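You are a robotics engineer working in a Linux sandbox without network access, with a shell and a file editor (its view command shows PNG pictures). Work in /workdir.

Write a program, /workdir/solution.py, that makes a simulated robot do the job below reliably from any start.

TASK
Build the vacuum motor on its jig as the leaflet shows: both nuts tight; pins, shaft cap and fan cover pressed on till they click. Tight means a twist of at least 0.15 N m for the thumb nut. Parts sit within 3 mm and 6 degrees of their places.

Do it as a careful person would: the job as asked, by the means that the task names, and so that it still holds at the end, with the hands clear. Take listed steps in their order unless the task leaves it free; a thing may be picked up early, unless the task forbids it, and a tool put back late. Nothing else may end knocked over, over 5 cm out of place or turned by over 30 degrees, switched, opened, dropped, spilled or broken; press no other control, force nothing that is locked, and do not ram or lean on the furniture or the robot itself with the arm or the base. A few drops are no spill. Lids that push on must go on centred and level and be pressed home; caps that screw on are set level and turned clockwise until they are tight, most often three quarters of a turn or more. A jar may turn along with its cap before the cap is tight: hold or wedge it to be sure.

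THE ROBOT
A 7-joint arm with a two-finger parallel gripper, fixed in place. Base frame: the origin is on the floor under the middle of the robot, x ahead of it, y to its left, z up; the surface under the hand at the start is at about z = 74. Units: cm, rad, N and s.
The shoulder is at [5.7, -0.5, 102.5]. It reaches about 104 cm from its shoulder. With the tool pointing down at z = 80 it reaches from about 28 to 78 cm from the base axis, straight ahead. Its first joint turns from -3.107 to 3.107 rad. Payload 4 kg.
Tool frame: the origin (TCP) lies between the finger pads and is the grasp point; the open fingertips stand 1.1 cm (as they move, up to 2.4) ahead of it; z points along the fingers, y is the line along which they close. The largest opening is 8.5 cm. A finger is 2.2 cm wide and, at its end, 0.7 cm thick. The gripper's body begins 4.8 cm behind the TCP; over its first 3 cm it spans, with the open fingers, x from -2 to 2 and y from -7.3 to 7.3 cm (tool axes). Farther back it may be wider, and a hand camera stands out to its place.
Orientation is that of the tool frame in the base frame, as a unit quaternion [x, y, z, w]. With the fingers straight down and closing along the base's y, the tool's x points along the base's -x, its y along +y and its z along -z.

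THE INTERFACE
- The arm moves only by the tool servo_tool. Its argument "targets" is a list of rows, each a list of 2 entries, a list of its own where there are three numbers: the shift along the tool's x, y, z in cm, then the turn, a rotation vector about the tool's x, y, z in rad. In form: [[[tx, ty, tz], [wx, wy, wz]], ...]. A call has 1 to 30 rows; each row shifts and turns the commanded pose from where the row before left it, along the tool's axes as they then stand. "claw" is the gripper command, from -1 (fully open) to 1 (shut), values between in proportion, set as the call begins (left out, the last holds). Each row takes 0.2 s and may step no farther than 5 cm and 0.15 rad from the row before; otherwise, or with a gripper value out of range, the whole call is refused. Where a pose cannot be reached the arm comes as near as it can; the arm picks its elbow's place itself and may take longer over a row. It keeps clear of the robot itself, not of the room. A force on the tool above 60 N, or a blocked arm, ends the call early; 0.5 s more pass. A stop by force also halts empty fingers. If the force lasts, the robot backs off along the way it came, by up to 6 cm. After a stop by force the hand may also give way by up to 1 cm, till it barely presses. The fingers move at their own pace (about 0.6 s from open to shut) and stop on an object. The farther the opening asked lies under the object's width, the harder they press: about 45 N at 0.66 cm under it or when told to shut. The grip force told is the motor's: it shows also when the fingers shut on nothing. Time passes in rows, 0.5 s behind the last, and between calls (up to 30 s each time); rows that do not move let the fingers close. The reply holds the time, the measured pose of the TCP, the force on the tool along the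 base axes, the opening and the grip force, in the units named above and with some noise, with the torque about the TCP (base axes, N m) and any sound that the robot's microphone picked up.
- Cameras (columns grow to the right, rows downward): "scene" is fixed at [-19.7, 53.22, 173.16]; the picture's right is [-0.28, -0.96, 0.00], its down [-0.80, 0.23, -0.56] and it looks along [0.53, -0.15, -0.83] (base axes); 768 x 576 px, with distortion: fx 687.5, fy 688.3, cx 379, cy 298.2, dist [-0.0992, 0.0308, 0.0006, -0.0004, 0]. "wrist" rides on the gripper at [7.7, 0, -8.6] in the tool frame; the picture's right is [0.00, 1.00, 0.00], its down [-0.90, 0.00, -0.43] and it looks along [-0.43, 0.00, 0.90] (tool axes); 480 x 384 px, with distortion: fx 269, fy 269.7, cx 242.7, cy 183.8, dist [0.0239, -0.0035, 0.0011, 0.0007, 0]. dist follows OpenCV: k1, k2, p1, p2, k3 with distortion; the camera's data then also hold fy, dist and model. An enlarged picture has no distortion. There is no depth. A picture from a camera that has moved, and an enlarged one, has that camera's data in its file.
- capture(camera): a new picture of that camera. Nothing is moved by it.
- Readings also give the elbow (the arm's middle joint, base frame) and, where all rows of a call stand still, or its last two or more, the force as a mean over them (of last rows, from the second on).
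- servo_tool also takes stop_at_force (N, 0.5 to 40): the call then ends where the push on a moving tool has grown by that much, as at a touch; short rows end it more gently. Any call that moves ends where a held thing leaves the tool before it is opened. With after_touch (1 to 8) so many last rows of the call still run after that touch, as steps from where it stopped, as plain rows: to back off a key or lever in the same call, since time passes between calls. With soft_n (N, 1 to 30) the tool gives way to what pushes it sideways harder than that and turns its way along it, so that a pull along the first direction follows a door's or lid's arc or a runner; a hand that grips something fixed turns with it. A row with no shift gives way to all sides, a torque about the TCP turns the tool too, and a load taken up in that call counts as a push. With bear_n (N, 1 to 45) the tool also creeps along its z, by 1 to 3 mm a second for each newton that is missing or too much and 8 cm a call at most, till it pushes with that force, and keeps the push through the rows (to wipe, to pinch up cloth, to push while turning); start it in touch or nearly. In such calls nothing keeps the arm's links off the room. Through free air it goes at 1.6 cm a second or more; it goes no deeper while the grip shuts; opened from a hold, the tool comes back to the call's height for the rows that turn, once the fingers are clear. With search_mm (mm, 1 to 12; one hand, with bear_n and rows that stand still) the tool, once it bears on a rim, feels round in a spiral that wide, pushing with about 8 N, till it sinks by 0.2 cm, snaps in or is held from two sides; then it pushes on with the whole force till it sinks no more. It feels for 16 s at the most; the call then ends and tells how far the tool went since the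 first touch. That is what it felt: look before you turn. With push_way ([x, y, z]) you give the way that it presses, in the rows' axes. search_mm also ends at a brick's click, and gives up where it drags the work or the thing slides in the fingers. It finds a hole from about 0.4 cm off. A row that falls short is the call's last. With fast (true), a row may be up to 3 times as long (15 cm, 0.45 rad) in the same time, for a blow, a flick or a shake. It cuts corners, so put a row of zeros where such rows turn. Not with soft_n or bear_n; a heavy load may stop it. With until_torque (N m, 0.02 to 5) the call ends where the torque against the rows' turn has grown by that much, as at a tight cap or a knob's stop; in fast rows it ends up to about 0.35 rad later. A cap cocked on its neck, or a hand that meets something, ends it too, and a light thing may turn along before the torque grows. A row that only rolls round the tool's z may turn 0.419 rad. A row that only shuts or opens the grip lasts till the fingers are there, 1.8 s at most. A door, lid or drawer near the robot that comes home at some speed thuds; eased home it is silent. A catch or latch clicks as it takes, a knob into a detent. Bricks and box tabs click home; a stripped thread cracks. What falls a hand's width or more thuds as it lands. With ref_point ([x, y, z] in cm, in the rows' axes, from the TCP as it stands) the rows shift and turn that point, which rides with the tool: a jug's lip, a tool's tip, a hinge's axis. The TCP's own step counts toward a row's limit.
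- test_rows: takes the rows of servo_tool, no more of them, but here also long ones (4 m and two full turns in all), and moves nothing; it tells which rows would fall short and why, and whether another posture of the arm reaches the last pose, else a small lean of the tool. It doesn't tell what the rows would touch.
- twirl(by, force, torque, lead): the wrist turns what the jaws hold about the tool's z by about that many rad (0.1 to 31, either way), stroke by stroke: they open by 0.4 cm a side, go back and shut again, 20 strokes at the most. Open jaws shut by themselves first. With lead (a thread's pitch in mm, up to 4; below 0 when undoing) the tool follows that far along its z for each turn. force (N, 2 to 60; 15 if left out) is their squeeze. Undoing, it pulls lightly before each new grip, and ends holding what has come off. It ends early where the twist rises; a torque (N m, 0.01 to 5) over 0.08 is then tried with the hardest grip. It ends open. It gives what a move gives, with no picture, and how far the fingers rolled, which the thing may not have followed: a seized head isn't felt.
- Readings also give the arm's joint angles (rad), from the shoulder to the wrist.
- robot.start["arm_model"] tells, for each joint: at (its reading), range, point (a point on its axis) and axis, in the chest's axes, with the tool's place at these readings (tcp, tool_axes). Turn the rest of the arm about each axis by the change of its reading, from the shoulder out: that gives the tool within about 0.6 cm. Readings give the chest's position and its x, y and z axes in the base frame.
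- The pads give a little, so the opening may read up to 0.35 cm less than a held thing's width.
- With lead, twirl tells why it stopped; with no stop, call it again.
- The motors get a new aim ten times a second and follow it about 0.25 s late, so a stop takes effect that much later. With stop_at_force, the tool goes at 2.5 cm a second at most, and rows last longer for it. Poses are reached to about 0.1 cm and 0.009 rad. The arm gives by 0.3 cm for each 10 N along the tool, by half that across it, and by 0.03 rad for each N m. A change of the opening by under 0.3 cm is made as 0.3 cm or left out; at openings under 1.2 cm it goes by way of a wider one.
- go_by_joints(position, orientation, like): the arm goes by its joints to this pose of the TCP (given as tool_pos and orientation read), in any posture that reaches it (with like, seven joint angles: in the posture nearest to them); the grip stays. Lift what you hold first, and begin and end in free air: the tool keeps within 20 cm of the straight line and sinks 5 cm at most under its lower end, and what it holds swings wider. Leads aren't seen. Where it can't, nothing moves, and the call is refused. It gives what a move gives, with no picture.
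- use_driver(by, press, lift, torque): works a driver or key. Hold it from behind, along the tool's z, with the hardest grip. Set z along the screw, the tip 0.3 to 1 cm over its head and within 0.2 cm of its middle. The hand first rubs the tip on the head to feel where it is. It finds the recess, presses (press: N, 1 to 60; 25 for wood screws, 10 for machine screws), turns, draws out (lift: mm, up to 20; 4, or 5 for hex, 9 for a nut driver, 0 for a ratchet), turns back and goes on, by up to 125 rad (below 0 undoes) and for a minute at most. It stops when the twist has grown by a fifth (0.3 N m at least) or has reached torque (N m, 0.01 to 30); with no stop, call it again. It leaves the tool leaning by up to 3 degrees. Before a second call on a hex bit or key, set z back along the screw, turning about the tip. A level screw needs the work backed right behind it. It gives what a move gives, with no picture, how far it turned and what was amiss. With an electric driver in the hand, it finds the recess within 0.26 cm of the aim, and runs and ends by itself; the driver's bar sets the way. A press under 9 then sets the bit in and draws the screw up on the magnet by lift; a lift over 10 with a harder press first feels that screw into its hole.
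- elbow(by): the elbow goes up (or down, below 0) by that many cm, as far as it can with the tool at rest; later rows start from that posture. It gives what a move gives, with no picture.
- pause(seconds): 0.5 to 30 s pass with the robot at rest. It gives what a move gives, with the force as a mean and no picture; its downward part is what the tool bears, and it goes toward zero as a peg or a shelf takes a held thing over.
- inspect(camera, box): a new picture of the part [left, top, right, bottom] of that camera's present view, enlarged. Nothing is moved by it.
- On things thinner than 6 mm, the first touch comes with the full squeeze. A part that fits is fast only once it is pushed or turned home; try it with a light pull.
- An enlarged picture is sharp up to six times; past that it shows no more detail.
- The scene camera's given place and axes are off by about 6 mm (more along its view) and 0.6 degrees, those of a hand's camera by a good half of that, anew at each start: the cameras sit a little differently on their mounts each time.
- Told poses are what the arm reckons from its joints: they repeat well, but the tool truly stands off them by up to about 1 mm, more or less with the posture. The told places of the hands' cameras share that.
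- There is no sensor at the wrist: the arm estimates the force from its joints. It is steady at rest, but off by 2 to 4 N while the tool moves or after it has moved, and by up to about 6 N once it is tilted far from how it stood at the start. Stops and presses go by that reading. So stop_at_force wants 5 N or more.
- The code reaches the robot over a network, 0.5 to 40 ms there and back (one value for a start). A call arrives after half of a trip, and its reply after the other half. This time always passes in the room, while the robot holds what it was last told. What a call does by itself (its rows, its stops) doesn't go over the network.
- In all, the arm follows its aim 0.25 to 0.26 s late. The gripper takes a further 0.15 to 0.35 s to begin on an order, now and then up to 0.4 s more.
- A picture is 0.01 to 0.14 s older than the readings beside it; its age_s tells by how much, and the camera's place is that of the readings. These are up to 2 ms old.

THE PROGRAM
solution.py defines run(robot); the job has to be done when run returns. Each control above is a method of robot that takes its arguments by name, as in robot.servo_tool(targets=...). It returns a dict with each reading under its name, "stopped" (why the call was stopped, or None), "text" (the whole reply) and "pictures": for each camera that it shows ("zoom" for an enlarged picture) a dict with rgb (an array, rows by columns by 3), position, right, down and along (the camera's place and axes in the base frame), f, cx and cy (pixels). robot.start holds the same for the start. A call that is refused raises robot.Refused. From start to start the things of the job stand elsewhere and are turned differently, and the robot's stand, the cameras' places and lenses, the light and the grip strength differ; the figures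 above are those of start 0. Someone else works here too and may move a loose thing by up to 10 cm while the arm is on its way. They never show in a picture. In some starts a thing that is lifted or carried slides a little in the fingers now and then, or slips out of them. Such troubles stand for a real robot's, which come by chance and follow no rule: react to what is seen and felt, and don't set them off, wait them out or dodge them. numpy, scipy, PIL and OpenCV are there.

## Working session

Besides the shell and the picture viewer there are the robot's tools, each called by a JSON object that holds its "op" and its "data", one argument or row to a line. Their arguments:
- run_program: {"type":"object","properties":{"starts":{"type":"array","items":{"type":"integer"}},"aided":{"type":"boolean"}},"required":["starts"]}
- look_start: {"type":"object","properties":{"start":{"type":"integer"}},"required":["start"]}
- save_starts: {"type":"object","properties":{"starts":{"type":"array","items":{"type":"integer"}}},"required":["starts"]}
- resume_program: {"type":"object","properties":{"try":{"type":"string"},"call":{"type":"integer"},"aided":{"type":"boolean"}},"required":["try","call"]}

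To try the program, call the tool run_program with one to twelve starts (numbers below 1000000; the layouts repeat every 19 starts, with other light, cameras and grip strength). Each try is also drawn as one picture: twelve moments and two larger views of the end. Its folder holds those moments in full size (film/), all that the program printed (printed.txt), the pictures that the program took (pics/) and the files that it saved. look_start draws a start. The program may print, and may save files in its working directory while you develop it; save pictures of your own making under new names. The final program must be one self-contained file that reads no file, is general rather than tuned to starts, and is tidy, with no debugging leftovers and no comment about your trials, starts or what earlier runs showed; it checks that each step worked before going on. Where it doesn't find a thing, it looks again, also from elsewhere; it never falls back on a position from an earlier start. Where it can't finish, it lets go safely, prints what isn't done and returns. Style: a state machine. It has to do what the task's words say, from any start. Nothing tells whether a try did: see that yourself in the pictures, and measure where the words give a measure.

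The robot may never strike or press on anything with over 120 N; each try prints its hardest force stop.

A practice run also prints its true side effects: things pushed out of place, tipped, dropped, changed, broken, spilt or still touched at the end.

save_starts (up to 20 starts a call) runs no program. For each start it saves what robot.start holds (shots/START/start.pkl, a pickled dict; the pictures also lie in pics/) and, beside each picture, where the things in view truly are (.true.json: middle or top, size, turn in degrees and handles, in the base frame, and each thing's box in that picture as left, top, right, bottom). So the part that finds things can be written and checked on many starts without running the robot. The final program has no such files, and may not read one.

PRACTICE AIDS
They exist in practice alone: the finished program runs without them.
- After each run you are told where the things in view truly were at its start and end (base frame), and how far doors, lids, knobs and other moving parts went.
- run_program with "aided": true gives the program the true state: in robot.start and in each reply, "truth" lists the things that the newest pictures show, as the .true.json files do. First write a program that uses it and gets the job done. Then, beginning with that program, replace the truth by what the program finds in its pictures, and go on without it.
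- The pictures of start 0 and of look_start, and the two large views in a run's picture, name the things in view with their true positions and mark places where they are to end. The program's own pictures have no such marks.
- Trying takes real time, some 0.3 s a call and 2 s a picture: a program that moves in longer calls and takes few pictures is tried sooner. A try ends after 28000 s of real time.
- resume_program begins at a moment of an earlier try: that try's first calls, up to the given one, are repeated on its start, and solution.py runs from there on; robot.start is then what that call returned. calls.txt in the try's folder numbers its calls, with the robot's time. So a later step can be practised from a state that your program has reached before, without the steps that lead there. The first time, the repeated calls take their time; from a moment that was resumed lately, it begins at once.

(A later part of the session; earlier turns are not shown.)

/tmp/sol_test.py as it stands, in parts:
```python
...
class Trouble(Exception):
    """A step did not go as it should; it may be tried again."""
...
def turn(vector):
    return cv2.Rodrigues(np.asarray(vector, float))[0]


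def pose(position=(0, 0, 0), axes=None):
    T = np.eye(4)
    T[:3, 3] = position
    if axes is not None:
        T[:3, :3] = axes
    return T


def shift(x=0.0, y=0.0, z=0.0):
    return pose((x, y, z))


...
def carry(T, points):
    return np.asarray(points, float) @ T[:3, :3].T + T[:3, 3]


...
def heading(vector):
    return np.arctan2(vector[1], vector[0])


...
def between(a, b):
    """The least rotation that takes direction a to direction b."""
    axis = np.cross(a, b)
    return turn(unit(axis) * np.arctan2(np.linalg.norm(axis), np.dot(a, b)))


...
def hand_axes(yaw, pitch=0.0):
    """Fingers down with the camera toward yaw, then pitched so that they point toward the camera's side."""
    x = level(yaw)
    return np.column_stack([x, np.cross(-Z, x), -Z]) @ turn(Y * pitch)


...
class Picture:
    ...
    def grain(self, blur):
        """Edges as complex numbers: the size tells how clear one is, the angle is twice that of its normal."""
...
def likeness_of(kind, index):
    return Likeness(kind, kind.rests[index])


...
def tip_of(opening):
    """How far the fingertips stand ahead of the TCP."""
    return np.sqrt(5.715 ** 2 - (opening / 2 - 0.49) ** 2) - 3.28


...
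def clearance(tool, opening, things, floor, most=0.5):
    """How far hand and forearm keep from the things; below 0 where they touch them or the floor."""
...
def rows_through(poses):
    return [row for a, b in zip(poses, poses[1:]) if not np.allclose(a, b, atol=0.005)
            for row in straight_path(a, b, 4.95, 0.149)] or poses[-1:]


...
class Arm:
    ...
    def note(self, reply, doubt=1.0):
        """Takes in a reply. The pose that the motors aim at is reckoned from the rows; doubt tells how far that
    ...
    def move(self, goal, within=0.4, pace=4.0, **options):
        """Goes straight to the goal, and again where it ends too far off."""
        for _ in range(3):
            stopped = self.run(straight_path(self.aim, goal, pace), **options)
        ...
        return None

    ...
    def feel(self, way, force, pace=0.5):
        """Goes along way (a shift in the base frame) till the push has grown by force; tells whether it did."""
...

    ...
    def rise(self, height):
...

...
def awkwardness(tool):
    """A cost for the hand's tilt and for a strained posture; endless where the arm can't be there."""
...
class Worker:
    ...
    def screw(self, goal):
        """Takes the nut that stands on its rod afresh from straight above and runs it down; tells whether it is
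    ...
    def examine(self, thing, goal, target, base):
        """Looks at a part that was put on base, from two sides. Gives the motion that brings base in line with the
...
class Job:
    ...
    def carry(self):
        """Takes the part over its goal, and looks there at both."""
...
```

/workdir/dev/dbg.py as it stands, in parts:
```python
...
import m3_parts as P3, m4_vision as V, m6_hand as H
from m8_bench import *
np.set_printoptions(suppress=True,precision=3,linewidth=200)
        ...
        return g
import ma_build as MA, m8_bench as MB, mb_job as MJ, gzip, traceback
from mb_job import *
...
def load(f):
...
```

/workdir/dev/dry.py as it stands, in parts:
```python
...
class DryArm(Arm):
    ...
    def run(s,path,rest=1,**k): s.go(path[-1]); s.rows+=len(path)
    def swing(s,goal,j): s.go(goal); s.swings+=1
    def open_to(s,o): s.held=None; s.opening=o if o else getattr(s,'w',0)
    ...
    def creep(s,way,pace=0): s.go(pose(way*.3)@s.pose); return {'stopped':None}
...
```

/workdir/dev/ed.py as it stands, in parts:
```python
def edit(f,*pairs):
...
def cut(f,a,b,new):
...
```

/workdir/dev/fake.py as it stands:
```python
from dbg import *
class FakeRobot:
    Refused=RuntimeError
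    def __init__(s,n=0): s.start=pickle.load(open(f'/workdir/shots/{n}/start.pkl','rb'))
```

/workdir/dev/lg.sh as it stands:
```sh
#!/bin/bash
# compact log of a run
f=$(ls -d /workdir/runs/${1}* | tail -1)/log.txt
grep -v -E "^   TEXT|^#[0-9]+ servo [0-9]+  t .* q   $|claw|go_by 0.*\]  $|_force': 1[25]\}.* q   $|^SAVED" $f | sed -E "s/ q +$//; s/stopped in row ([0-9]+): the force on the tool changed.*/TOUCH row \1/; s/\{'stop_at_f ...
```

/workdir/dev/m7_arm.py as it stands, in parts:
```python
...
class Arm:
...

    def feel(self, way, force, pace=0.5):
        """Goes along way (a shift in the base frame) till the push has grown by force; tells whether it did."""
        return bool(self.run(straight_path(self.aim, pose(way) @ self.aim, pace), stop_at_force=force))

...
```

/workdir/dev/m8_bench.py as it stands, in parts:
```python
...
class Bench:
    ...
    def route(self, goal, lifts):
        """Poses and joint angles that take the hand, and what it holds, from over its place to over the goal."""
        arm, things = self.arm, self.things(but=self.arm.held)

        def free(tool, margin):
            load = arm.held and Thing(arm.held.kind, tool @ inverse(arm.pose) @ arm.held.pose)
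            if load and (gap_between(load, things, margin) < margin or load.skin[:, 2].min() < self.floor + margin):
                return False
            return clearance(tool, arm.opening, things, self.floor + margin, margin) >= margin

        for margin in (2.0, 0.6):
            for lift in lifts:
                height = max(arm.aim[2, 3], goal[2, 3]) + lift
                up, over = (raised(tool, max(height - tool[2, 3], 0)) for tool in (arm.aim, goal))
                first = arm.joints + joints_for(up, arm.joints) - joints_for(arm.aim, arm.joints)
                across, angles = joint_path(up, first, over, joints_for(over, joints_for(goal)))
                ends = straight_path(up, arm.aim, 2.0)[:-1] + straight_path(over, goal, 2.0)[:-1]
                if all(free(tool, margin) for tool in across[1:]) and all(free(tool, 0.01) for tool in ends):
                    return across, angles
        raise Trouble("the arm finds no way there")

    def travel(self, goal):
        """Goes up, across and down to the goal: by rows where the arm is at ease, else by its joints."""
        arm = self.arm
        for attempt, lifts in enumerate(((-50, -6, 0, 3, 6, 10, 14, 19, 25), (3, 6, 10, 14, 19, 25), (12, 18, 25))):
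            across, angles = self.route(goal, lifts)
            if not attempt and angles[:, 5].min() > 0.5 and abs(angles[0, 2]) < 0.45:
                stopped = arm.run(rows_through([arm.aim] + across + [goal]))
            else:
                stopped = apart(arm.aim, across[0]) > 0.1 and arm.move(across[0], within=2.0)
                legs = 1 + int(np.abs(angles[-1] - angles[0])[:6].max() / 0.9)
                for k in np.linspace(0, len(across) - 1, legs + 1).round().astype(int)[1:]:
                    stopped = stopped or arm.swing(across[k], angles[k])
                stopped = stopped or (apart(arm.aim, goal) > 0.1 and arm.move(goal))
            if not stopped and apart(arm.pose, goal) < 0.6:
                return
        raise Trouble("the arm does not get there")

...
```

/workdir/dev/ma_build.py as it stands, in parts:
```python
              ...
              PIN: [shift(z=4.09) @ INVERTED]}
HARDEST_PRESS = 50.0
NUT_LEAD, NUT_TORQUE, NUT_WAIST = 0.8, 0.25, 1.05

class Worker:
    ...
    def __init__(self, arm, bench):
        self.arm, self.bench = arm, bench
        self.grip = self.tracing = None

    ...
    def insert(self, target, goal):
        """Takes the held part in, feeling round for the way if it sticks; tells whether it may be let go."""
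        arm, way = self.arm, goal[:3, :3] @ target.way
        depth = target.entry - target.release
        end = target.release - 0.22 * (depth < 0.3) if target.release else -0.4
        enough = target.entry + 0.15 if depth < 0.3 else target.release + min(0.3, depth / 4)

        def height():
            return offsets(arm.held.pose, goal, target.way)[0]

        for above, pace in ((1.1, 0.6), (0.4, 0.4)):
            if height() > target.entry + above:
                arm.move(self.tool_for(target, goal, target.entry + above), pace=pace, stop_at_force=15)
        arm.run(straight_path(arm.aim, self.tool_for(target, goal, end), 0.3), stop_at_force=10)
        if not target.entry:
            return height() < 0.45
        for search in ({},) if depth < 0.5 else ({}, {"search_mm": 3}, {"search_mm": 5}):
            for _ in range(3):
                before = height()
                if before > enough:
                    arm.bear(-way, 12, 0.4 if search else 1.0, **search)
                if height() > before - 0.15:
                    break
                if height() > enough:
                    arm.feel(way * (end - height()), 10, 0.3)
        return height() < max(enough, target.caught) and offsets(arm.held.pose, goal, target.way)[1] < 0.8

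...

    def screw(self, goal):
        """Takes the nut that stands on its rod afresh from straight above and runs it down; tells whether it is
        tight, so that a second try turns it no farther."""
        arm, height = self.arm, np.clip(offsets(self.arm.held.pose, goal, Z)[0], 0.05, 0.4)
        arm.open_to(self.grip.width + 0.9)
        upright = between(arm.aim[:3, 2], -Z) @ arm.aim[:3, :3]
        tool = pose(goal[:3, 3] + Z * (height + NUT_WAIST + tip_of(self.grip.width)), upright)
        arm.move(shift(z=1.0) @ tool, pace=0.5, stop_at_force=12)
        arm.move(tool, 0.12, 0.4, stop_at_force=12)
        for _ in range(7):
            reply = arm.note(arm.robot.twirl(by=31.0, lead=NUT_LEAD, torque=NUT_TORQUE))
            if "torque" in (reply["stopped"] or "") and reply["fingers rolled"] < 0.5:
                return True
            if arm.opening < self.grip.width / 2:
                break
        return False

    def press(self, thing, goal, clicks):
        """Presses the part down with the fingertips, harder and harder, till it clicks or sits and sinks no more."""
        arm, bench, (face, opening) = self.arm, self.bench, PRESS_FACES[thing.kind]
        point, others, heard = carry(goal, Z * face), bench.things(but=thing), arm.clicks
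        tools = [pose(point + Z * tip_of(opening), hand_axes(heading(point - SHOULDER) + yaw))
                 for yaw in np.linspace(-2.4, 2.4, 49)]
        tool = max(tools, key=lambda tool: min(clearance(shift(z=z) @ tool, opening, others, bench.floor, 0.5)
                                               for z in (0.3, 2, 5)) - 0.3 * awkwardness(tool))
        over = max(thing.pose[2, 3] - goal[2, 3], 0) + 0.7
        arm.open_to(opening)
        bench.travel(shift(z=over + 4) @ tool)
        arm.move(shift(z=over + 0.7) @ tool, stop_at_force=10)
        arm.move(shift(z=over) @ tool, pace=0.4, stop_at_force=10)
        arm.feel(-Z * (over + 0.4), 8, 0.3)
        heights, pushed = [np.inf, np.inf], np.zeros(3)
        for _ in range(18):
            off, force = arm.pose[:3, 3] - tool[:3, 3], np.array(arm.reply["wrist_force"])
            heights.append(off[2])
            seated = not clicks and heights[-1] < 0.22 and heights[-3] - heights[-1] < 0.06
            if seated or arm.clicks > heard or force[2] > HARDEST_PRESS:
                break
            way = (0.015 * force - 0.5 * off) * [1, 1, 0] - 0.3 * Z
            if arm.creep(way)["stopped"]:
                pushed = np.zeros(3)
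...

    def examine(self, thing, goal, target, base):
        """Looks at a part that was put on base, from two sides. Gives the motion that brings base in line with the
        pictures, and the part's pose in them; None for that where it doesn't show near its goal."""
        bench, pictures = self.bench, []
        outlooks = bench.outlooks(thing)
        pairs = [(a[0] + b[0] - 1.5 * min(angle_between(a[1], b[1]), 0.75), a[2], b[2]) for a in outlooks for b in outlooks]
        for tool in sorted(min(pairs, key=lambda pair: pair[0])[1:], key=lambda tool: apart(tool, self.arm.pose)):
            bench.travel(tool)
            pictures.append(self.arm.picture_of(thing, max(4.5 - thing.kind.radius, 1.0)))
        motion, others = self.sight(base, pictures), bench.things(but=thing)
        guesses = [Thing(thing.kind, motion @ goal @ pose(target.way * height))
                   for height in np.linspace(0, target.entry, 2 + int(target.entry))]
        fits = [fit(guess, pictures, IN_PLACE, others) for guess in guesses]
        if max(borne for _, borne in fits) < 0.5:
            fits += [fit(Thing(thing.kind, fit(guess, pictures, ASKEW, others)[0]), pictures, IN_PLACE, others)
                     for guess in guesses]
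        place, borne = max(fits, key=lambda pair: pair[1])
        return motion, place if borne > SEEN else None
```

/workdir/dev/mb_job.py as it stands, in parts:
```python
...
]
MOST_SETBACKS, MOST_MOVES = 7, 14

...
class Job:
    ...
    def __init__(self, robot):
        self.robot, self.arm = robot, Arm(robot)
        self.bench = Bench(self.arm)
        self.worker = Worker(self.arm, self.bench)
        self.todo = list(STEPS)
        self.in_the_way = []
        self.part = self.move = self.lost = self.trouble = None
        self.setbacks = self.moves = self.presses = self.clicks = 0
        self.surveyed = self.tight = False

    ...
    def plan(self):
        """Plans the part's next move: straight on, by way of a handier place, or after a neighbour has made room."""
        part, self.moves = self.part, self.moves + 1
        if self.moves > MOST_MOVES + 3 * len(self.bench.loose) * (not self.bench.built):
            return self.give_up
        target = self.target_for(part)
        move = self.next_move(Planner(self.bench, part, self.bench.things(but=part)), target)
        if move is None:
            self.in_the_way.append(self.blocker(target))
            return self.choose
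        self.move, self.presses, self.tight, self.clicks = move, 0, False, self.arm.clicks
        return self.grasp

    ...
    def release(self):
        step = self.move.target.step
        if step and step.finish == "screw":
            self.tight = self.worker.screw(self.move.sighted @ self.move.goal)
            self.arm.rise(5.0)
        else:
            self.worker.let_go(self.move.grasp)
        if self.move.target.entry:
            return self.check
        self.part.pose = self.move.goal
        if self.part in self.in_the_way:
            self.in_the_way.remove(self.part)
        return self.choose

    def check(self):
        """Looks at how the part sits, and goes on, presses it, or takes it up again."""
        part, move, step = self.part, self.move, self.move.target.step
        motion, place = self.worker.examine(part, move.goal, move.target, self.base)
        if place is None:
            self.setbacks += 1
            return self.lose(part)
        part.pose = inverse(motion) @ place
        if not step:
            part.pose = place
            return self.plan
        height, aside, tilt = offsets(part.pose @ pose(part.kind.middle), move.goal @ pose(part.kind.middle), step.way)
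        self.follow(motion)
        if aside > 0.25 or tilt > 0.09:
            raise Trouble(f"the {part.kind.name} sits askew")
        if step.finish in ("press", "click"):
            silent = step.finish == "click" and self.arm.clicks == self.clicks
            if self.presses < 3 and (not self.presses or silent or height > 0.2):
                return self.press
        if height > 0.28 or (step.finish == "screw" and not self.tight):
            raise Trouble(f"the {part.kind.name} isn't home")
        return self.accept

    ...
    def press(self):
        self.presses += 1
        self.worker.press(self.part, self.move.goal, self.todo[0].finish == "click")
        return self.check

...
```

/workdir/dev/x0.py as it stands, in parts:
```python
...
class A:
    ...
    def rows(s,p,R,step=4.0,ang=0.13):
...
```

```bash
cd /workdir && dev/lg.sh 038_start34 260 | awk '/STATE carry.*first thumb/{f=1} /SAY first thumb nut: done/{f=0} f' | grep -v "trace\|take \|locate\|STATE choose\|STATE plan\|STATE grasp" | cut -c1-260; cat dev/m6_hand.py
```

```text
STATE carry #571 [first thumb nut] thumb nut 
FIT f0573_244 look_in_hand thumb nut step [ 0.001 -0.003 0. -0. -0.001 0. ] borne 0.75 [55.887 30.406 89.137] yaw 30.0 tilt 0.1
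FIT f0573_245 look_in_hand thumb nut step [-0.007 -0.003 0.013 -0.002 -0.002 0. ] borne 0.75 [55.879 30.398 89.125] yaw 30.0 tilt 0.1
FIT f0574_246 sight work step [ 0.015 -0.006 0.023 0. -0. 0. ] borne 0.36 [ 0.015 -0.007 0.023] yaw 0.0 tilt 0.0
STATE insert #574 [first thumb nut] thumb nut 
#577 servo 7 saf10 [55.98, 30.45, 90.26] F [0.2, 1.3, 0.6] o 2.11 q [0.3, 0.8, -0.4, 1.2, 0.3, 1.2, -0.2] TOUCH row 7
#578 servo 5 {'bear_n': 12, } [55.92, 30.45, 89.63] F [-0.4, -1.4, 10.2] o 2.11
INSERTED h 0.39 aside 0.03 tilt 0.006
STATE release #578 [first thumb nut] thumb nut 
#583 twirl 0 {'by': 31.0, 'lead': 0.8, 'torque': 0.25} [55.88, 30.35, 89.61] F [3.1, -0.5, -0.3] o 3.23 q {'fingers rolled': 15.708, 'strokes': 6}
#584 twirl 0 {'by': 31.0, 'lead': 0.8, 'torque': 0.25} [55.95, 30.38, 89.62] F [0.4, 0.5, 0.7] o 3.21 q {'fingers rolled': 15.708, 'strokes': 6}
#585 twirl 0 {'by': 31.0, 'lead': 0.8, 'torque': 0.25} [55.89, 30.29, 89.88] F [0.3, -0.4, 2.2] o 0.0 q [0.4, 0.8, -0.2, 1.2, 0.1, 1.2, 0.0] the grip shut on nothing {'fingers rolled': 0.716, 'strokes': 1}
STATE check #586 [first thumb nut] thumb nut 
FIT f0594_247 sight work step [ 0.05 -0.015 -0.065 -0. 0. 0.002] borne 0.54 [ 0.118 -0.143 -0.065] yaw 0.1 tilt 0.0
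FIT f0594_248 examine thumb nut step [-0.019 -0.077 0.035 -0.008 -0.01 -0. ] borne 0.70 [55.939 30.36 85.752] yaw 30.0 tilt 0.8
FIT f0594_249 examine thumb nut step [-0.018 -0.076 -0.662 -0.006 -0.01 -0. ] borne 0.71 [55.94 30.362 85.755] yaw 30.1 tilt 0.8
FIT f0594_250 examine thumb nut step [-0.135 -0.086 -0.411 -0.001 -0.003 0. ] borne 0.10 [55.816 30.357 86.706] yaw 30.1 tilt 0.2
SAY first thumb nut: the thumb nut isn't home
STATE recover #594 [first thumb nut] thumb nut the thumb nut isn't home
PLAN thumb nut -> first thumb nut cost 0.46 w 2.14 tilts 1 0 [55.9 30.4 86.6] [55.9 30.4 85.8] cpu 0.2
STATE insert #605 [first thumb nut] thumb nut 
#606 servo 2 saf10 [55.92, 30.43, 89.39] F [-1.4, -1.8, -3.6] o 2.16
INSERTED h 0.03 aside 0.08 tilt 0.006
STATE release #606 [first thumb nut] thumb nut 
#610 twirl 0 {'by': 31.0, 'lead': 0.8, 'torque': 0.25} [55.93, 30.35, 89.44] F [-0.1, -2.7, 2.0] o 3.23 q [0.7, 0.8, 0.3, 1.2, -0.2, 1.2, -1.4] the twist at the wrist rose to the torque asked for {'fingers rolled': 5.603, 'strokes': 4}
#611 twirl 0 {'by': 31.0, 'lead': 0.8, 'torque': 0.25} [55.94, 30.33, 89.44] F [0.9, -3.2, -1.6] o 3.23 q [0.7, 0.8, 0.3, 1.2, -0.2, 1.2, -1.4] the twist at the wrist rose to the torque asked for {'fingers rolled': 0.017, 'strokes': 2}
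STATE check #612 [first thumb nut] thumb nut 
FIT f0620_256 sight work step [-0.047 -0.009 -0.035 -0. -0. -0.003] borne 0.46 [-0.12 0.129 -0.035] yaw -0.1 tilt 0.0
FIT f0620_257 examine thumb nut step [ 0.001 -0.052 -0.006 -0.008 -0.011 -0.001] borne 0.64 [55.919 30.368 85.741] yaw 29.9 tilt 0.8
FIT f0620_258 examine thumb nut step [ 0.004 -0.058 -0.707 -0.009 -0.012 -0. ] borne 0.66 [55.922 30.362 85.741] yaw 29.9 tilt 0.9
FIT f0620_259 examine thumb nut step [-0.065 0.026 -1.338 -0.003 -0.011 0. ] borne 0.57 [55.852 30.452 85.81 ] yaw 29.9 tilt 0.7
CHECK first thumb nut h -0.01 aside 0.07 tilt 0.015 accept
STATE accept #620 [first thumb nut] thumb nut 
from m5_finder import *


# ---------------------------------------------------------------- the hand's shape and the arm's reach

SHOULDER = np.array([6.0, 0.0, 102.5])
UPPER_ARM, FOREARM, WRIST = 42.1, 31.4, 30.95
WIDEST = 8.52
PAD = 1.1


def tip_of(opening):
    """How far the fingertips stand ahead of the TCP."""
    return np.sqrt(5.715 ** 2 - (opening / 2 - 0.49) ** 2) - 3.28


def tip_corners(opening):
    return np.array([(x, s * (opening / 2 + y), tip_of(opening)) for x in (-PAD, PAD) for y in (0, 0.7) for s in SIDES])


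def hand_at(tool, opening):
    return Thing(hand_kind(round(float(opening), 1)), tool)


@lru_cache(None)
def hand_kind(opening):
    """The gripper in the tool frame; what lies farther from the fingertips has more of a margin round it."""
    gap, tip = opening / 2, tip_of(opening)
    finger = [(PAD, gap, gap + 0.7, tip - 3.75, tip), (0.7, gap, gap + 1.35, tip - 3.9, tip - 0.62),
              (1.4, gap, gap + 3.0, tip - 6.1, tip - 3.8), (1.5, gap + 1.5, 7.1, -9.0, tip - 4.6),
              (2.0, 0.6 * gap, 5.5, -6.0, tip - 5.95)]
    solids = [Box((-x, x), (s * y0, s * y1), (z0, z1)) for x, y0, y1, z0, z1 in finger for s in SIDES]
    solids += [Box((-2.0, 2.0), (-5.5, 5.5), (-10.2, -4.8)),
               Box((-5.9, 0), (-2.1, 2.1), (-12.5, -7.9)), Box((6.0, 10.5), (-2.8, 2.8), (-14.0, -7.7)),
               Box((0, 8.4), (-5.0, 5.0), (-17.2, -13.2)), Round(4.1, -14, -10.0), Round(5.2, -36, -14)]
    return Kind("hand", solids, [np.zeros((0, 6))])


OPEN_FINGERS = Kind(
    "open fingers",
    [Box((-1.05, 1.05), (s * 4.33, s * 4.9), (-2.65, 1.0)) for s in SIDES],
    [line((x, s * y, 0.35), (x, s * y, z), 16)
     for x, y, z in ((PAD, 4.95, -2.45), (PAD, 4.42, -2.45), (-PAD, 4.28, -2.25)) for s in SIDES]
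    + [line((-0.5, s * 4.28, 1.05), (0.5, s * 4.28, 1.05), 8) for s in SIDES]
    + [line((PAD, s * 4.53, -2.7), (PAD, s * 4.93, -2.7), 8) for s in SIDES])
BETWEEN_PADS = np.array([0.0, 0.0, -0.5])


def tool_at(joints):
    """The tool's pose at these joint angles, to within a cm or so."""
    upper = turn(Z * joints[0]) @ turn(Y * joints[1])
    fore = upper @ turn(-Z * joints[2]) @ turn(Y * joints[3])
    axes = fore @ turn(-Z * joints[4]) @ turn(Y * joints[5]) @ turn(Z * (np.pi - joints[6]))
    return pose(SHOULDER + UPPER_ARM * upper[:, 2] + FOREARM * fore[:, 2] + WRIST * axes[:, 2], axes)


def joints_for(tool, like=np.zeros(7)):
    """The joint angles for the pose with the elbow up, and with the wrist turned the way nearest to like."""
    way = wrist_of(tool) - SHOULDER
    length = np.linalg.norm(way)
    raised = np.arccos(np.clip((UPPER_ARM ** 2 + length ** 2 - FOREARM ** 2) / (2 * UPPER_ARM * length), -1, 1))
    folded = np.arccos(np.clip((length ** 2 - UPPER_ARM ** 2 - FOREARM ** 2) / (2 * UPPER_ARM * FOREARM), -1, 1))
    bearing, leaning = heading(way), np.arccos(way[2] / length) - raised
    x, _, z = tool[:3, :3].T @ turn(Z * bearing) @ turn(Y * (leaning + folded))
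    swing = like[4] + wrap(-heading(z) - like[4], np.pi)
    bend = np.arctan2(z @ level(-swing), z[2])
    roll = like[6] + wrap(np.pi - heading(x @ turn(-Z * swing) @ turn(Y * bend)) - like[6])
    return np.array([bearing, leaning, 0.0, folded, swing, bend, roll])


def wrist_of(tool):
    return tool[:3, 3] - WRIST * tool[:3, 2]


def slack(joints):
    """How near the arm is to a limit of its joints; below 0 it is beyond one."""
    return min(joints[3] - 0.32, 2.38 - joints[3], 1.9 - abs(joints[5]), 2.7 - abs(joints[6]))


def raised(tool, height):
    """The pose that much higher, drawn toward the robot and leant outward as far as the arm's joints ask."""
    tool = shift(z=height) @ tool
    for _ in range(12):
        way = wrist_of(tool) - SHOULDER
        over = np.linalg.norm(way[:2]) - np.sqrt(72.6 ** 2 - way[2] ** 2)
        tool = pose(-max(over, 0.0) * level(heading(way))) @ tool
        if joints_for(tool)[5] < 1.92:
            break
        tool = pose(tool[:3, 3], turn(0.05 * np.cross(level(heading(way)), Z)) @ tool[:3, :3])
    return tool


def gap_between(one, others, most):
    """The least distance between one thing and the others, or most where it is more than that."""
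    skin = one.skin
    for other in others:
        if one.distance(other.middle) < other.kind.radius + most:
            near = skin[np.linalg.norm(skin - other.middle, axis=1) < other.kind.radius + most]
            if len(near):
                most = min(most, other.distance(near).min())
            if most > 0 and other.kind.radius < 10:
                most = min(most, one.distance(other.skin).min())
            if most <= 0:
                break
    return most


def clearance(tool, opening, things, floor, most=0.5):
    """How far hand and forearm keep from the things; below 0 where they touch them or the floor."""
    hand, (bearing, leaning) = hand_at(tool, opening), joints_for(tool)[:2]
    if hand.skin[:, 2].min() < floor - 0.03:
        return -1.0
    elbow = SHOULDER + UPPER_ARM * (np.sin(leaning) * level(bearing) + np.cos(leaning) * Z)
    forearm = np.linspace(wrist_of(tool), elbow, 9)
    for thing in things:
        if thing.middle[2] + thing.kind.radius > forearm[:, 2].min() - 7:
            most = min(most, thing.distance(forearm).min() - 6.0)
    return gap_between(hand, things, most)


def joint_path(start, first, goal, last):
    """Poses and joint angles from start to goal, a row apart, as the joints turn evenly from first to last."""
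    misses = [step_of(inverse(tool_at(joints)) @ tool) for tool, joints in ((start, first), (goal, last))]
    rough = [tool_at(joints) for joints in np.linspace(first, last, 7)]
    rows = max(max(np.linalg.norm(step[:3]) / 4.7, np.linalg.norm(step[3:]) / 0.143)
               for step in (step_of(inverse(a) @ b) for a, b in zip(rough, rough[1:])))
    count = 2 + int(6 * rows)
    angles = np.linspace(first, last, count)
    return [tool_at(joints) @ nudge(miss) for joints, miss in zip(angles, np.linspace(*misses, count))], angles


def straight_path(start, goal, pace=4.0, turn_pace=0.13):
    """Poses on the straight line from start to goal, no more than a row apart."""
    step = step_of(inverse(start) @ goal)
    count = 1 + int(max(np.linalg.norm(step[:3]) / pace, np.linalg.norm(step[3:]) / turn_pace))
    return [start @ nudge(step * k / count) for k in range(1, count + 1)]


def rows_through(poses):
    return [row for a, b in zip(poses, poses[1:]) if not np.allclose(a, b, atol=0.005)
            for row in straight_path(a, b, 4.95, 0.149)] or poses[-1:]
```

```bash
cd /workdir && for s in 038_start32 038_start33 038_start34 038_start35 037_start29 037_start30; do echo == $s; grep -B1 " twirl" runs/$s/log.txt | grep "^#" | sed -E "s/\{'by[^}]*\}//; s/ q \[[^]]*\]//; s/the twist at.*for/TQ/; s/'fingers rolled'/r/; s/\{'stop_at_force': 12\}//; s/ t [0-9.]+//; s/ +/ /g" | awk '{print $2,$6,$10,$12,$(NF-2)}' | tr '\n' '|' ; echo; done
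```

```text
== 038_start32
servo 89.6] 1.1] 3.04 o|twirl 89.4] 0.3] 3.23 15.708,|twirl 89.3] -0.2] 3.32 15.708,|twirl 89.29] 0.1] 3.23 6.51,|twirl 89.3] -0.1] 3.23 0.017,|servo 89.62] 0.8] 3.04 o|twirl 89.48] -1.5] 3.23 16.057,|twirl 89.26] 1.4] 3.23 15.708,|twirl 89.25] -0.2] 3.23 5.603,|twirl 89.27] 0.7] 3.23 0.035,|
== 038_start33
servo 89.59] 0.2] 3.09 o|twirl 89.39] -0.5] 3.28 16.057,|twirl 89.34] 0.5] 3.28 15.708,|twirl 89.3] 0.5] 3.32 5.829,|twirl 89.37] -0.7] 3.23 0.017,|servo 89.56] 0.5] 3.04 o|twirl 89.38] 1.0] 3.23 16.057,|twirl 89.18] -0.8] 3.23 15.708,|twirl 89.15] 0.2] 3.23 5.62,|twirl 89.1] -0.6] 3.23 0.471,|
== 038_start34
servo 89.67] 1.0] 3.04 o|twirl 89.61] -0.3] 3.23 15.708,|twirl 89.62] 0.7] 3.21 15.708,|twirl 89.88] 2.2] 0.0 0.716,|servo 89.38] 2.7] 3.04 o|twirl 89.44] 2.0] 3.23 5.603,|twirl 89.44] -1.6] 3.23 0.017,|servo 89.5] -1.3] 3.04 o|twirl 89.47] 0.7] 3.23 16.057,|twirl 89.39] 0.0] 3.23 15.708,|twirl 89.34] -0.7] 3.23 5.603,|twirl 89.35] -0.7] 3.23 0.017,|
== 038_start35
servo 89.46] 0.9] 3.04 o|twirl 89.45] 1.9] 3.24 15.533,|twirl 89.44] 0.2] 3.24 15.708,|twirl 89.35] 0.8] 3.24 6.51,|twirl 89.36] -0.4] 3.24 0.035,|servo 89.51] 1.6] 3.04 o|twirl 89.35] 1.3] 3.24 15.882,|twirl 89.25] 0.8] 3.24 15.708,|twirl 89.28] 0.0] 3.24 6.51,|twirl 89.29] 1.0] 3.24 0.035,|
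== 037_start29
twirl 90.12] 0.8] 0.0 13.125,|twirl 90.12] 0.5] 0.0 0.0,|twirl 90.12] 0.5] 0.0 0.0,|twirl 90.12] 0.5] 0.0 0.0,|twirl 90.12] 0.4] 0.0 0.0,|twirl 90.12] 0.4] 0.0 0.0,|twirl 90.12] 0.3] 0.0 0.0,|twirl 89.4] -0.2] 3.23 15.708,|twirl 89.35] -0.3] 3.23 8.308,|twirl 89.36] 0.2] 3.23 0.035,|twirl 90.34] 1.7] 0.0 1.047,|twirl 90.34] 1.2] 0.0 0.0,|twirl 90.34] 1.2] 0.0 0.0,|twirl 90.34] 1.1] 0.0 0.0,|twirl 90.34] 1.1] 0.0 0.0,|twirl 90.34] 1.1] 0.0 0.0,|twirl 90.34] 1.1] 0.0 0.0,|twirl 89.44] 1.3] 3.23 15.533,|twirl 89.34] 1.0] 3.23 15.708,|twirl 89.21] 0.3] 3.23 4.712,|twirl 89.19] 0.9] 3.23 0.017,|
== 037_start30
twirl 89.43] 0.8] 3.35 15.882,|twirl 89.21] -0.9] 3.24 15.708,|twirl 89.1] 0.0] 3.24 6.51,|twirl 89.11] 1.2] 3.24 0.035,|twirl 89.61] 0.1] 3.24 16.232,|twirl 89.53] -1.2] 3.24 15.708,|twirl 89.5] -1.5] 3.24 5.62,|twirl 89.49] -0.2] 3.24 0.035,|
```

```bash
cd /workdir
cat > /tmp/m.py <<'E'
import dbg,pickle,glob,resource
f=sorted(glob.glob('/workdir/runs/038_start35/fits/find*'))[0]
print(resource.getrusage(0).ru_maxrss/1e3)
P,things,missing,floor=pickle.load(open(f,'rb'))
print(len(P),P[0].rgb.shape,resource.getrusage(0).ru_maxrss/1e3)
for p in P: p.colours
print(resource.getrusage(0).ru_maxrss/1e3)
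for p in P: p.grain(1);p.grain(2);p.grain(4)
print(resource.getrusage(0).ru_maxrss/1e3)
for k in dbg.LARGE: dbg.likeness_of(k,0); print(k.name,resource.getrusage(0).ru_maxrss/1e3)
E
dev/py /tmp/m.py; du -sh runs; df -h /workdir | tail -1; cat dev/ed.py
```

```text
91.108
24 (384, 480, 3) 161.832
244.688
359.804
fan bracket 359.804
impeller 359.804
fan cover 362.024
end frame 413.264
stator 413.264
rotor 413.264
inlet seal 413.264
2.7G	runs
/dev/vda        252G  4.2G   77G   6% /
def edit(f,*pairs):
    p='/workdir/dev/'+f+'.py'; s=open(p).read()
    for a,b in zip(pairs[::2],pairs[1::2]):
        assert s.count(a)==1,(f,s.count(a),a[:70]); s=s.replace(a,b)
    open(p,'w').write(s)
def cut(f,a,b,new):
    p='/workdir/dev/'+f+'.py'; s=open(p).read(); assert s.count(a)==1,(f,s.count(a),a); i=s.index(a); j=s.index(b,i+1) if b else len(s)
    open(p,'w').write(s[:i]+new+s[j:])
```

```bash
cd /workdir/dev && free -m | head -2 && cat > /tmp/e.py <<'E'
from ed import *
edit('ma_build',
'''        enough = target.entry + 0.15 if depth < 0.3 else target.release + min(0.3, depth / 4)
''','''        enough = target.caught if target.step and target.step.finish == "press" else target.release + min(0.3, depth / 4)
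''',
'''HARDEST_PRESS = 50.0
NUT_LEAD, NUT_TORQUE, NUT_WAIST = 0.8, 0.25, 1.05''','''HARDEST_PRESS = 52.0
NUT_LEAD, NUT_TORQUE, NUT_WAIST = 0.8, 0.25, 1.2''',
'self.grip = self.tracing = None','self.grip = self.tracing = self.pressed_across = None')
cut('ma_build','    def screw(self','    def examine(','''    def screw(self, goal):
        """Takes the nut that stands on its rod afresh from straight above and runs it down; tells whether it is
        tight, so that a second try turns it no farther."""
        arm = self.arm
        arm.open_to(self.grip.width + 0.9)
        upright = between(arm.aim[:3, 2], -Z) @ arm.aim[:3, :3]
        tool = pose(goal[:3, 3] + Z * (NUT_WAIST + tip_of(self.grip.width)), upright)
        arm.move(shift(z=1.0) @ tool, pace=0.5, stop_at_force=12)
        for _ in range(7):
            arm.move(tool, 0.12, 0.4, stop_at_force=12)
            reply = arm.note(arm.robot.twirl(by=31.0, lead=NUT_LEAD, torque=NUT_TORQUE))
            if "torque" in (reply["stopped"] or "") and reply["fingers rolled"] < 0.5:
                return True
            if arm.opening < self.grip.width / 2:
                break
        return False

    def pressing_pose(self, thing, goal, again):
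        """The tool's pose with the fingertips on the seated part: clear of other things, with one finger on the side
        that stands high, and if it is pressed again, across the way they stood before."""
        bench, (face, opening) = self.bench, PRESS_FACES[thing.kind]
        point, others = carry(goal, Z * face), bench.things(but=thing)

        def merit(tool):
            room = min(clearance(shift(z=z) @ tool, opening, others, bench.floor, 0.5) for z in (0.3, 2, 5))
            same = abs(tool[:3, 1] @ self.pressed_across) if again else 0.0
            return room - 0.3 * awkwardness(tool) + 3 * abs(tool[:3, 1] @ thing.pose[:3, 2]) - 0.15 * same

        tool = max((pose(point + Z * tip_of(opening), hand_axes(heading(point - SHOULDER) + yaw))
                    for yaw in np.linspace(-2.4, 2.4, 49)), key=merit)
        self.pressed_across = tool[:3, 1]
        return tool, opening

    def press(self, thing, goal, clicks, again):
        """Presses the part down with the fingertips, harder and harder, till it clicks or sits and sinks no more;
        tells whether it did."""
        arm, heard, (tool, opening) = self.arm, self.arm.clicks, self.pressing_pose(thing, goal, again)
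        over = max(thing.pose[2, 3] - goal[2, 3], 0) + 0.7
        arm.open_to(opening)
        self.bench.travel(shift(z=over + 4) @ tool)
        arm.move(shift(z=over + 0.7) @ tool, stop_at_force=10)
        arm.move(shift(z=over) @ tool, pace=0.4, stop_at_force=10)
        arm.feel(-Z * (over + 0.4), 8, 0.3)
        heights, pushed = [np.inf, np.inf], np.zeros(3)
        for _ in range(18 + int(over / 0.3)):
            off, force = arm.pose[:3, 3] - tool[:3, 3], np.array(arm.reply["wrist_force"])
            heights.append(off[2])
            seated = not clicks and heights[-1] < 0.22 and heights[-3] - heights[-1] < 0.06
            if seated or arm.clicks > heard or force[2] > HARDEST_PRESS:
                break
            way = (0.015 * force - 0.5 * off) * [1, 1, 0] - 0.3 * Z
            if arm.creep(way)["stopped"]:
                pushed = np.zeros(3)
                break
            pushed = pushed + way
        arm.creep(0.6 * Z - pushed, 0.5)
        arm.open_to(opening + 0.6)
        arm.rise(3.0 + over)
        return seated or arm.clicks > heard

''')
edit('mb_job',
'''        if aside > 0.25 or tilt > 0.09:
            raise Trouble(f"the {part.kind.name} sits askew")
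        if step.finish in ("press", "click"):
            silent = step.finish == "click" and self.arm.clicks == self.clicks
            if self.presses < 3 and (not self.presses or silent or height > 0.2):
                return self.press
        if height > 0.28 or (step.finish == "screw" and not self.tight):
''','''        pressed = step.finish in ("press", "click") and self.presses < MOST_PRESSES and (not self.fast or height > 0.2)
        if aside > 0.3 + 0.05 * height * pressed or tilt > (0.16 if pressed else 0.09):
            raise Trouble(f"the {part.kind.name} sits askew")
        if pressed:
            return self.press
        if height > 0.28 or (step.finish == "screw" and not self.fast):
''',
'''        self.presses += 1
        self.worker.press(self.part, self.move.goal, self.todo[0].finish == "click")
''','''        clicks, self.presses = self.todo[0].finish == "click", self.presses + 1
        self.fast = self.worker.press(self.part, self.move.goal, clicks, self.presses > 1)
        self.fast = self.fast or (clicks and self.arm.clicks > self.clicks)
''',
'MOST_SETBACKS, MOST_MOVES = 7, 14','MOST_SETBACKS, MOST_MOVES, MOST_PRESSES = 7, 14, 4',
'self.surveyed = self.tight = False','self.surveyed = self.fast = False',
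'self.move, self.presses, self.tight, self.clicks','self.move, self.presses, self.fast, self.clicks',
'self.tight = self.worker.screw','self.fast = self.worker.screw')
edit('m8_bench',
'''                height = max(arm.aim[2, 3], goal[2, 3]) + lift
''','''                height = max(min(arm.aim[2, 3], self.floor + 20), goal[2, 3]) + lift
''',
'''                for k in np.linspace(0, len(across) - 1, legs + 1).round().astype(int)[1:]:
                    stopped = stopped or arm.swing(across[k], angles[k])
''','''                marks = np.linspace(0, len(across) - 1, legs + 1).round().astype(int)
                for first, last in zip(marks, marks[1:]):
                    stopped = stopped or arm.swing(across[first + 1:last + 1], angles[last])
''')
cut('m7_arm','    def swing(','    def feel(','''    def swing(self, path, joints):
        """Goes to the path's end by the joints, into that posture; where that is refused, along the path by rows."""
        goal = path[-1]
        axes = Rotation.from_matrix(turn(-self.drift[3:]) @ goal[:3, :3]).as_quat()
        try:
            reply = self.robot.go_by_joints(position=(goal[:3, 3] - self.drift[:3]).tolist(), orientation=axes.tolist(),
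                                            like=joints.tolist())
        except self.robot.Refused:
            return self.run(rows_through([self.aim] + path))
        self.aim = goal
        return self.note(reply, 1.0 if reply["stopped"] else 0.3)["stopped"]

''')
E
./py /tmp/e.py; grep -n "def travel" -A20 m8_bench.py | head -24; sed -i 's/def swing(s,goal,j): s.go(goal)/def swing(s,goal,j): s.go(goal[-1])/' dry.py; for s in 038_start33 038_start34 038_start35 037_start29 037_start30; do awk '/STATE press.*upper bearing/{f=1} /STATE check/{f=0} f' ../runs/$s/log.txt | grep "^#" | tail -8 | head -5 | awk '{printf "%s %s | ", $8,$12}'; echo; done
```

```text
               total        used        free      shared  buff/cache   available
Mem:            3984         370        3518          13         335        3614
55:    def travel(self, goal):
56-        """Goes up, across and down to the goal: by rows where the arm is at ease, else by its joints."""
57-        arm = self.arm
58-        for attempt, lifts in enumerate(((-50, -6, 0, 3, 6, 10, 14, 19, 25), (3, 6, 10, 14, 19, 25), (12, 18, 25))):
59-            across, angles = self.route(goal, lifts)
60-            if not attempt and angles[:, 5].min() > 0.5 and abs(angles[0, 2]) < 0.45:
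61-                stopped = arm.run(rows_through([arm.aim] + across + [goal]))
62-            else:
63-                stopped = apart(arm.aim, across[0]) > 0.1 and arm.move(across[0], within=2.0)
64-                legs = 1 + int(np.abs(angles[-1] - angles[0])[:6].max() / 0.9)
65-                marks = np.linspace(0, len(across) - 1, legs + 1).round().astype(int)
66-                for first, last in zip(marks, marks[1:]):
67-                    stopped = stopped or arm.swing(across[first + 1:last + 1], angles[last])
68-                stopped = stopped or (apart(arm.aim, goal) > 0.1 and arm.move(goal))
69-            if not stopped and apart(arm.pose, goal) < 0.6:
70-                return
71-        raise Trouble("the arm does not get there")
72-
73-    def can_look_from(self, tool):
74-        joints, things = joints_for(tool), self.things(but=self.arm.held)
75-        return slack(joints) > 0 and joints[5] > 0.2 and clearance(tool, self.arm.opening, things, self.floor + 2, 2) >= 2
[53.38, [0.1, | [53.37, [-0.6, | [53.43, [-3.5, | 89.13] 10.1] | 89.13] 14.3] | 
[53.4, [-0.2, | [53.42, [0.0, | [53.37, [0.0, | 89.15] 10.1] | 89.15] 14.6] | 
[60.51, [0.2, | [60.5, [-0.2, | [60.53, [-2.6, | 89.12] 10.0] | 89.11] 13.8] | 
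[67.68, [-0.3, | [67.71, [-0.4, | [67.72, [-1.7, | 89.13] 7.7] | 89.13] 12.2] | 
[46.25, [0.1, | [46.31, [1.5, | [46.37, [0.0, | 89.12] 8.5] | 89.12] 13.3] | 
```

```bash
cd /workdir/dev && sed -n '1,100p' m1_geometry.py | grep -v '^$' | head -90; sed -n '1,98p' m2_shapes.py | grep -A3 '^def \|^class ' | grep -v '^--' | head -70
```

```text
"""Builds the vacuum motor on its jig, step by step as the leaflet shows.
Units are cm, rad and N. A pose is a 4 x 4 matrix; unless a name says otherwise it is in the base frame.
"""
from copy import copy
from functools import cached_property, lru_cache
from itertools import product
import cv2
import numpy as np
from scipy import ndimage
from scipy.spatial.transform import Rotation
X, Y, Z = np.eye(3)
class Trouble(Exception):
    """A step did not go as it should; it may be tried again."""
# ---------------------------------------------------------------- poses
def turn(vector):
    return cv2.Rodrigues(np.asarray(vector, float))[0]
def pose(position=(0, 0, 0), axes=None):
    T = np.eye(4)
    T[:3, 3] = position
    if axes is not None:
        T[:3, :3] = axes
    return T
def shift(x=0.0, y=0.0, z=0.0):
    return pose((x, y, z))
def spin(axis, angle):
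    return pose(axes=turn(np.asarray(axis, float) * angle))
def inverse(T):
    return pose(-T[:3, :3].T @ T[:3, 3], T[:3, :3].T)
def carry(T, points):
    return np.asarray(points, float) @ T[:3, :3].T + T[:3, 3]
def nudge(step):
    """The pose made of a shift (the first three numbers) and a rotation vector (the last three)."""
    return pose(step[:3], turn(step[3:]))
def step_of(T):
    return np.concatenate([T[:3, 3], Rotation.from_matrix(T[:3, :3]).as_rotvec()])
def unit(vector):
    return np.asarray(vector, float) / max(np.linalg.norm(vector), 1e-9)
def wrap(angle, period=2 * np.pi):
    return (angle + period / 2) % period - period / 2
def heading(vector):
    return np.arctan2(vector[1], vector[0])
def level(angle):
    return np.array([np.cos(angle), np.sin(angle), 0.0])
def between(a, b):
    """The least rotation that takes direction a to direction b."""
    axis = np.cross(a, b)
    return turn(unit(axis) * np.arctan2(np.linalg.norm(axis), np.dot(a, b)))
def angle_between(a, b):
    return np.arctan2(np.linalg.norm(np.cross(a, b)), np.dot(a, b))
def apart(A, B):
    return np.linalg.norm(A[:3, 3] - B[:3, 3])
def offsets(place, goal, way):
    """How far a pose is from the goal along the goal's way and across it, and by how much it is tilted."""
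    off = inverse(goal) @ place
    height = off[:3, 3] @ way
    return height, np.linalg.norm(off[:3, 3] - height * way), angle_between(off[:3, 2], Z)
def hand_axes(yaw, pitch=0.0):
    """Fingers down with the camera toward yaw, then pitched so that they point toward the camera's side."""
    x = level(yaw)
    return np.column_stack([x, np.cross(-Z, x), -Z]) @ turn(Y * pitch)
class Round:
    """A cylinder, tube or cone along z. With top_radius the radius runs from radius at low to that at high."""

    def __init__(self, radius, low, high, colour=None, bore=0.0, at=(0.0, 0.0), top_radius=None):
class Box:
    """A box between the given limits, with its upright corners rounded."""

    def __init__(self, xs, ys, zs, colour=None, corner=0.0):
def corner_distance(a, b):
    return np.hypot(np.maximum(a, 0), np.maximum(b, 0)) + np.minimum(np.maximum(a, b), 0)


def distance_to(solids, points):
    """Signed distance from each point to the nearest of the solids."""
    return np.min([solid.distance(points) for solid in solids], axis=0)

def circle(radius, z, at=(0.0, 0.0), count=None, arc=(0.0, 2 * np.pi)):
    """Edge samples, one to a row: a point and the edge's direction there."""
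    count = count or int(np.clip(radius * 16, 20, 64))
    a = arc[0] + np.arange(count) / count * (arc[1] - arc[0])
def line(start, end, count=None):
    start, end = np.array(start, float), np.array(end, float)
    count = count or int(np.clip(np.linalg.norm(end - start) * 4, 5, 24))
    along = ((np.arange(count) + 0.5) / count)[:, None]
def rectangle(xs, ys, z, corner=0.0):
    """The straight parts of a level rectangle's sides."""
    (x0, x1), (y0, y1) = sorted(xs), sorted(ys)
    return np.vstack([line((x0 + corner, y, z), (x1 - corner, y, z)) for y in (y0, y1)]
def both_ways(edges):
    """The edges and their copy half a turn round z."""
    edges = np.vstack(edges)
    return np.vstack([edges, edges * [-1, -1, 1, -1, -1, 1]])
def placed(T, edges):
    return np.hstack([carry(T, edges[:, :3]), edges[:, 3:] @ T[:3, :3].T])


def flanks(cylinder, eye):
    """The two straight outlines of a cylinder as it is seen from eye."""
    offset = eye[:2] - cylinder.at
    half = np.arccos(min(1.0, cylinder.radius / max(np.linalg.norm(offset), 1e-6)))
```

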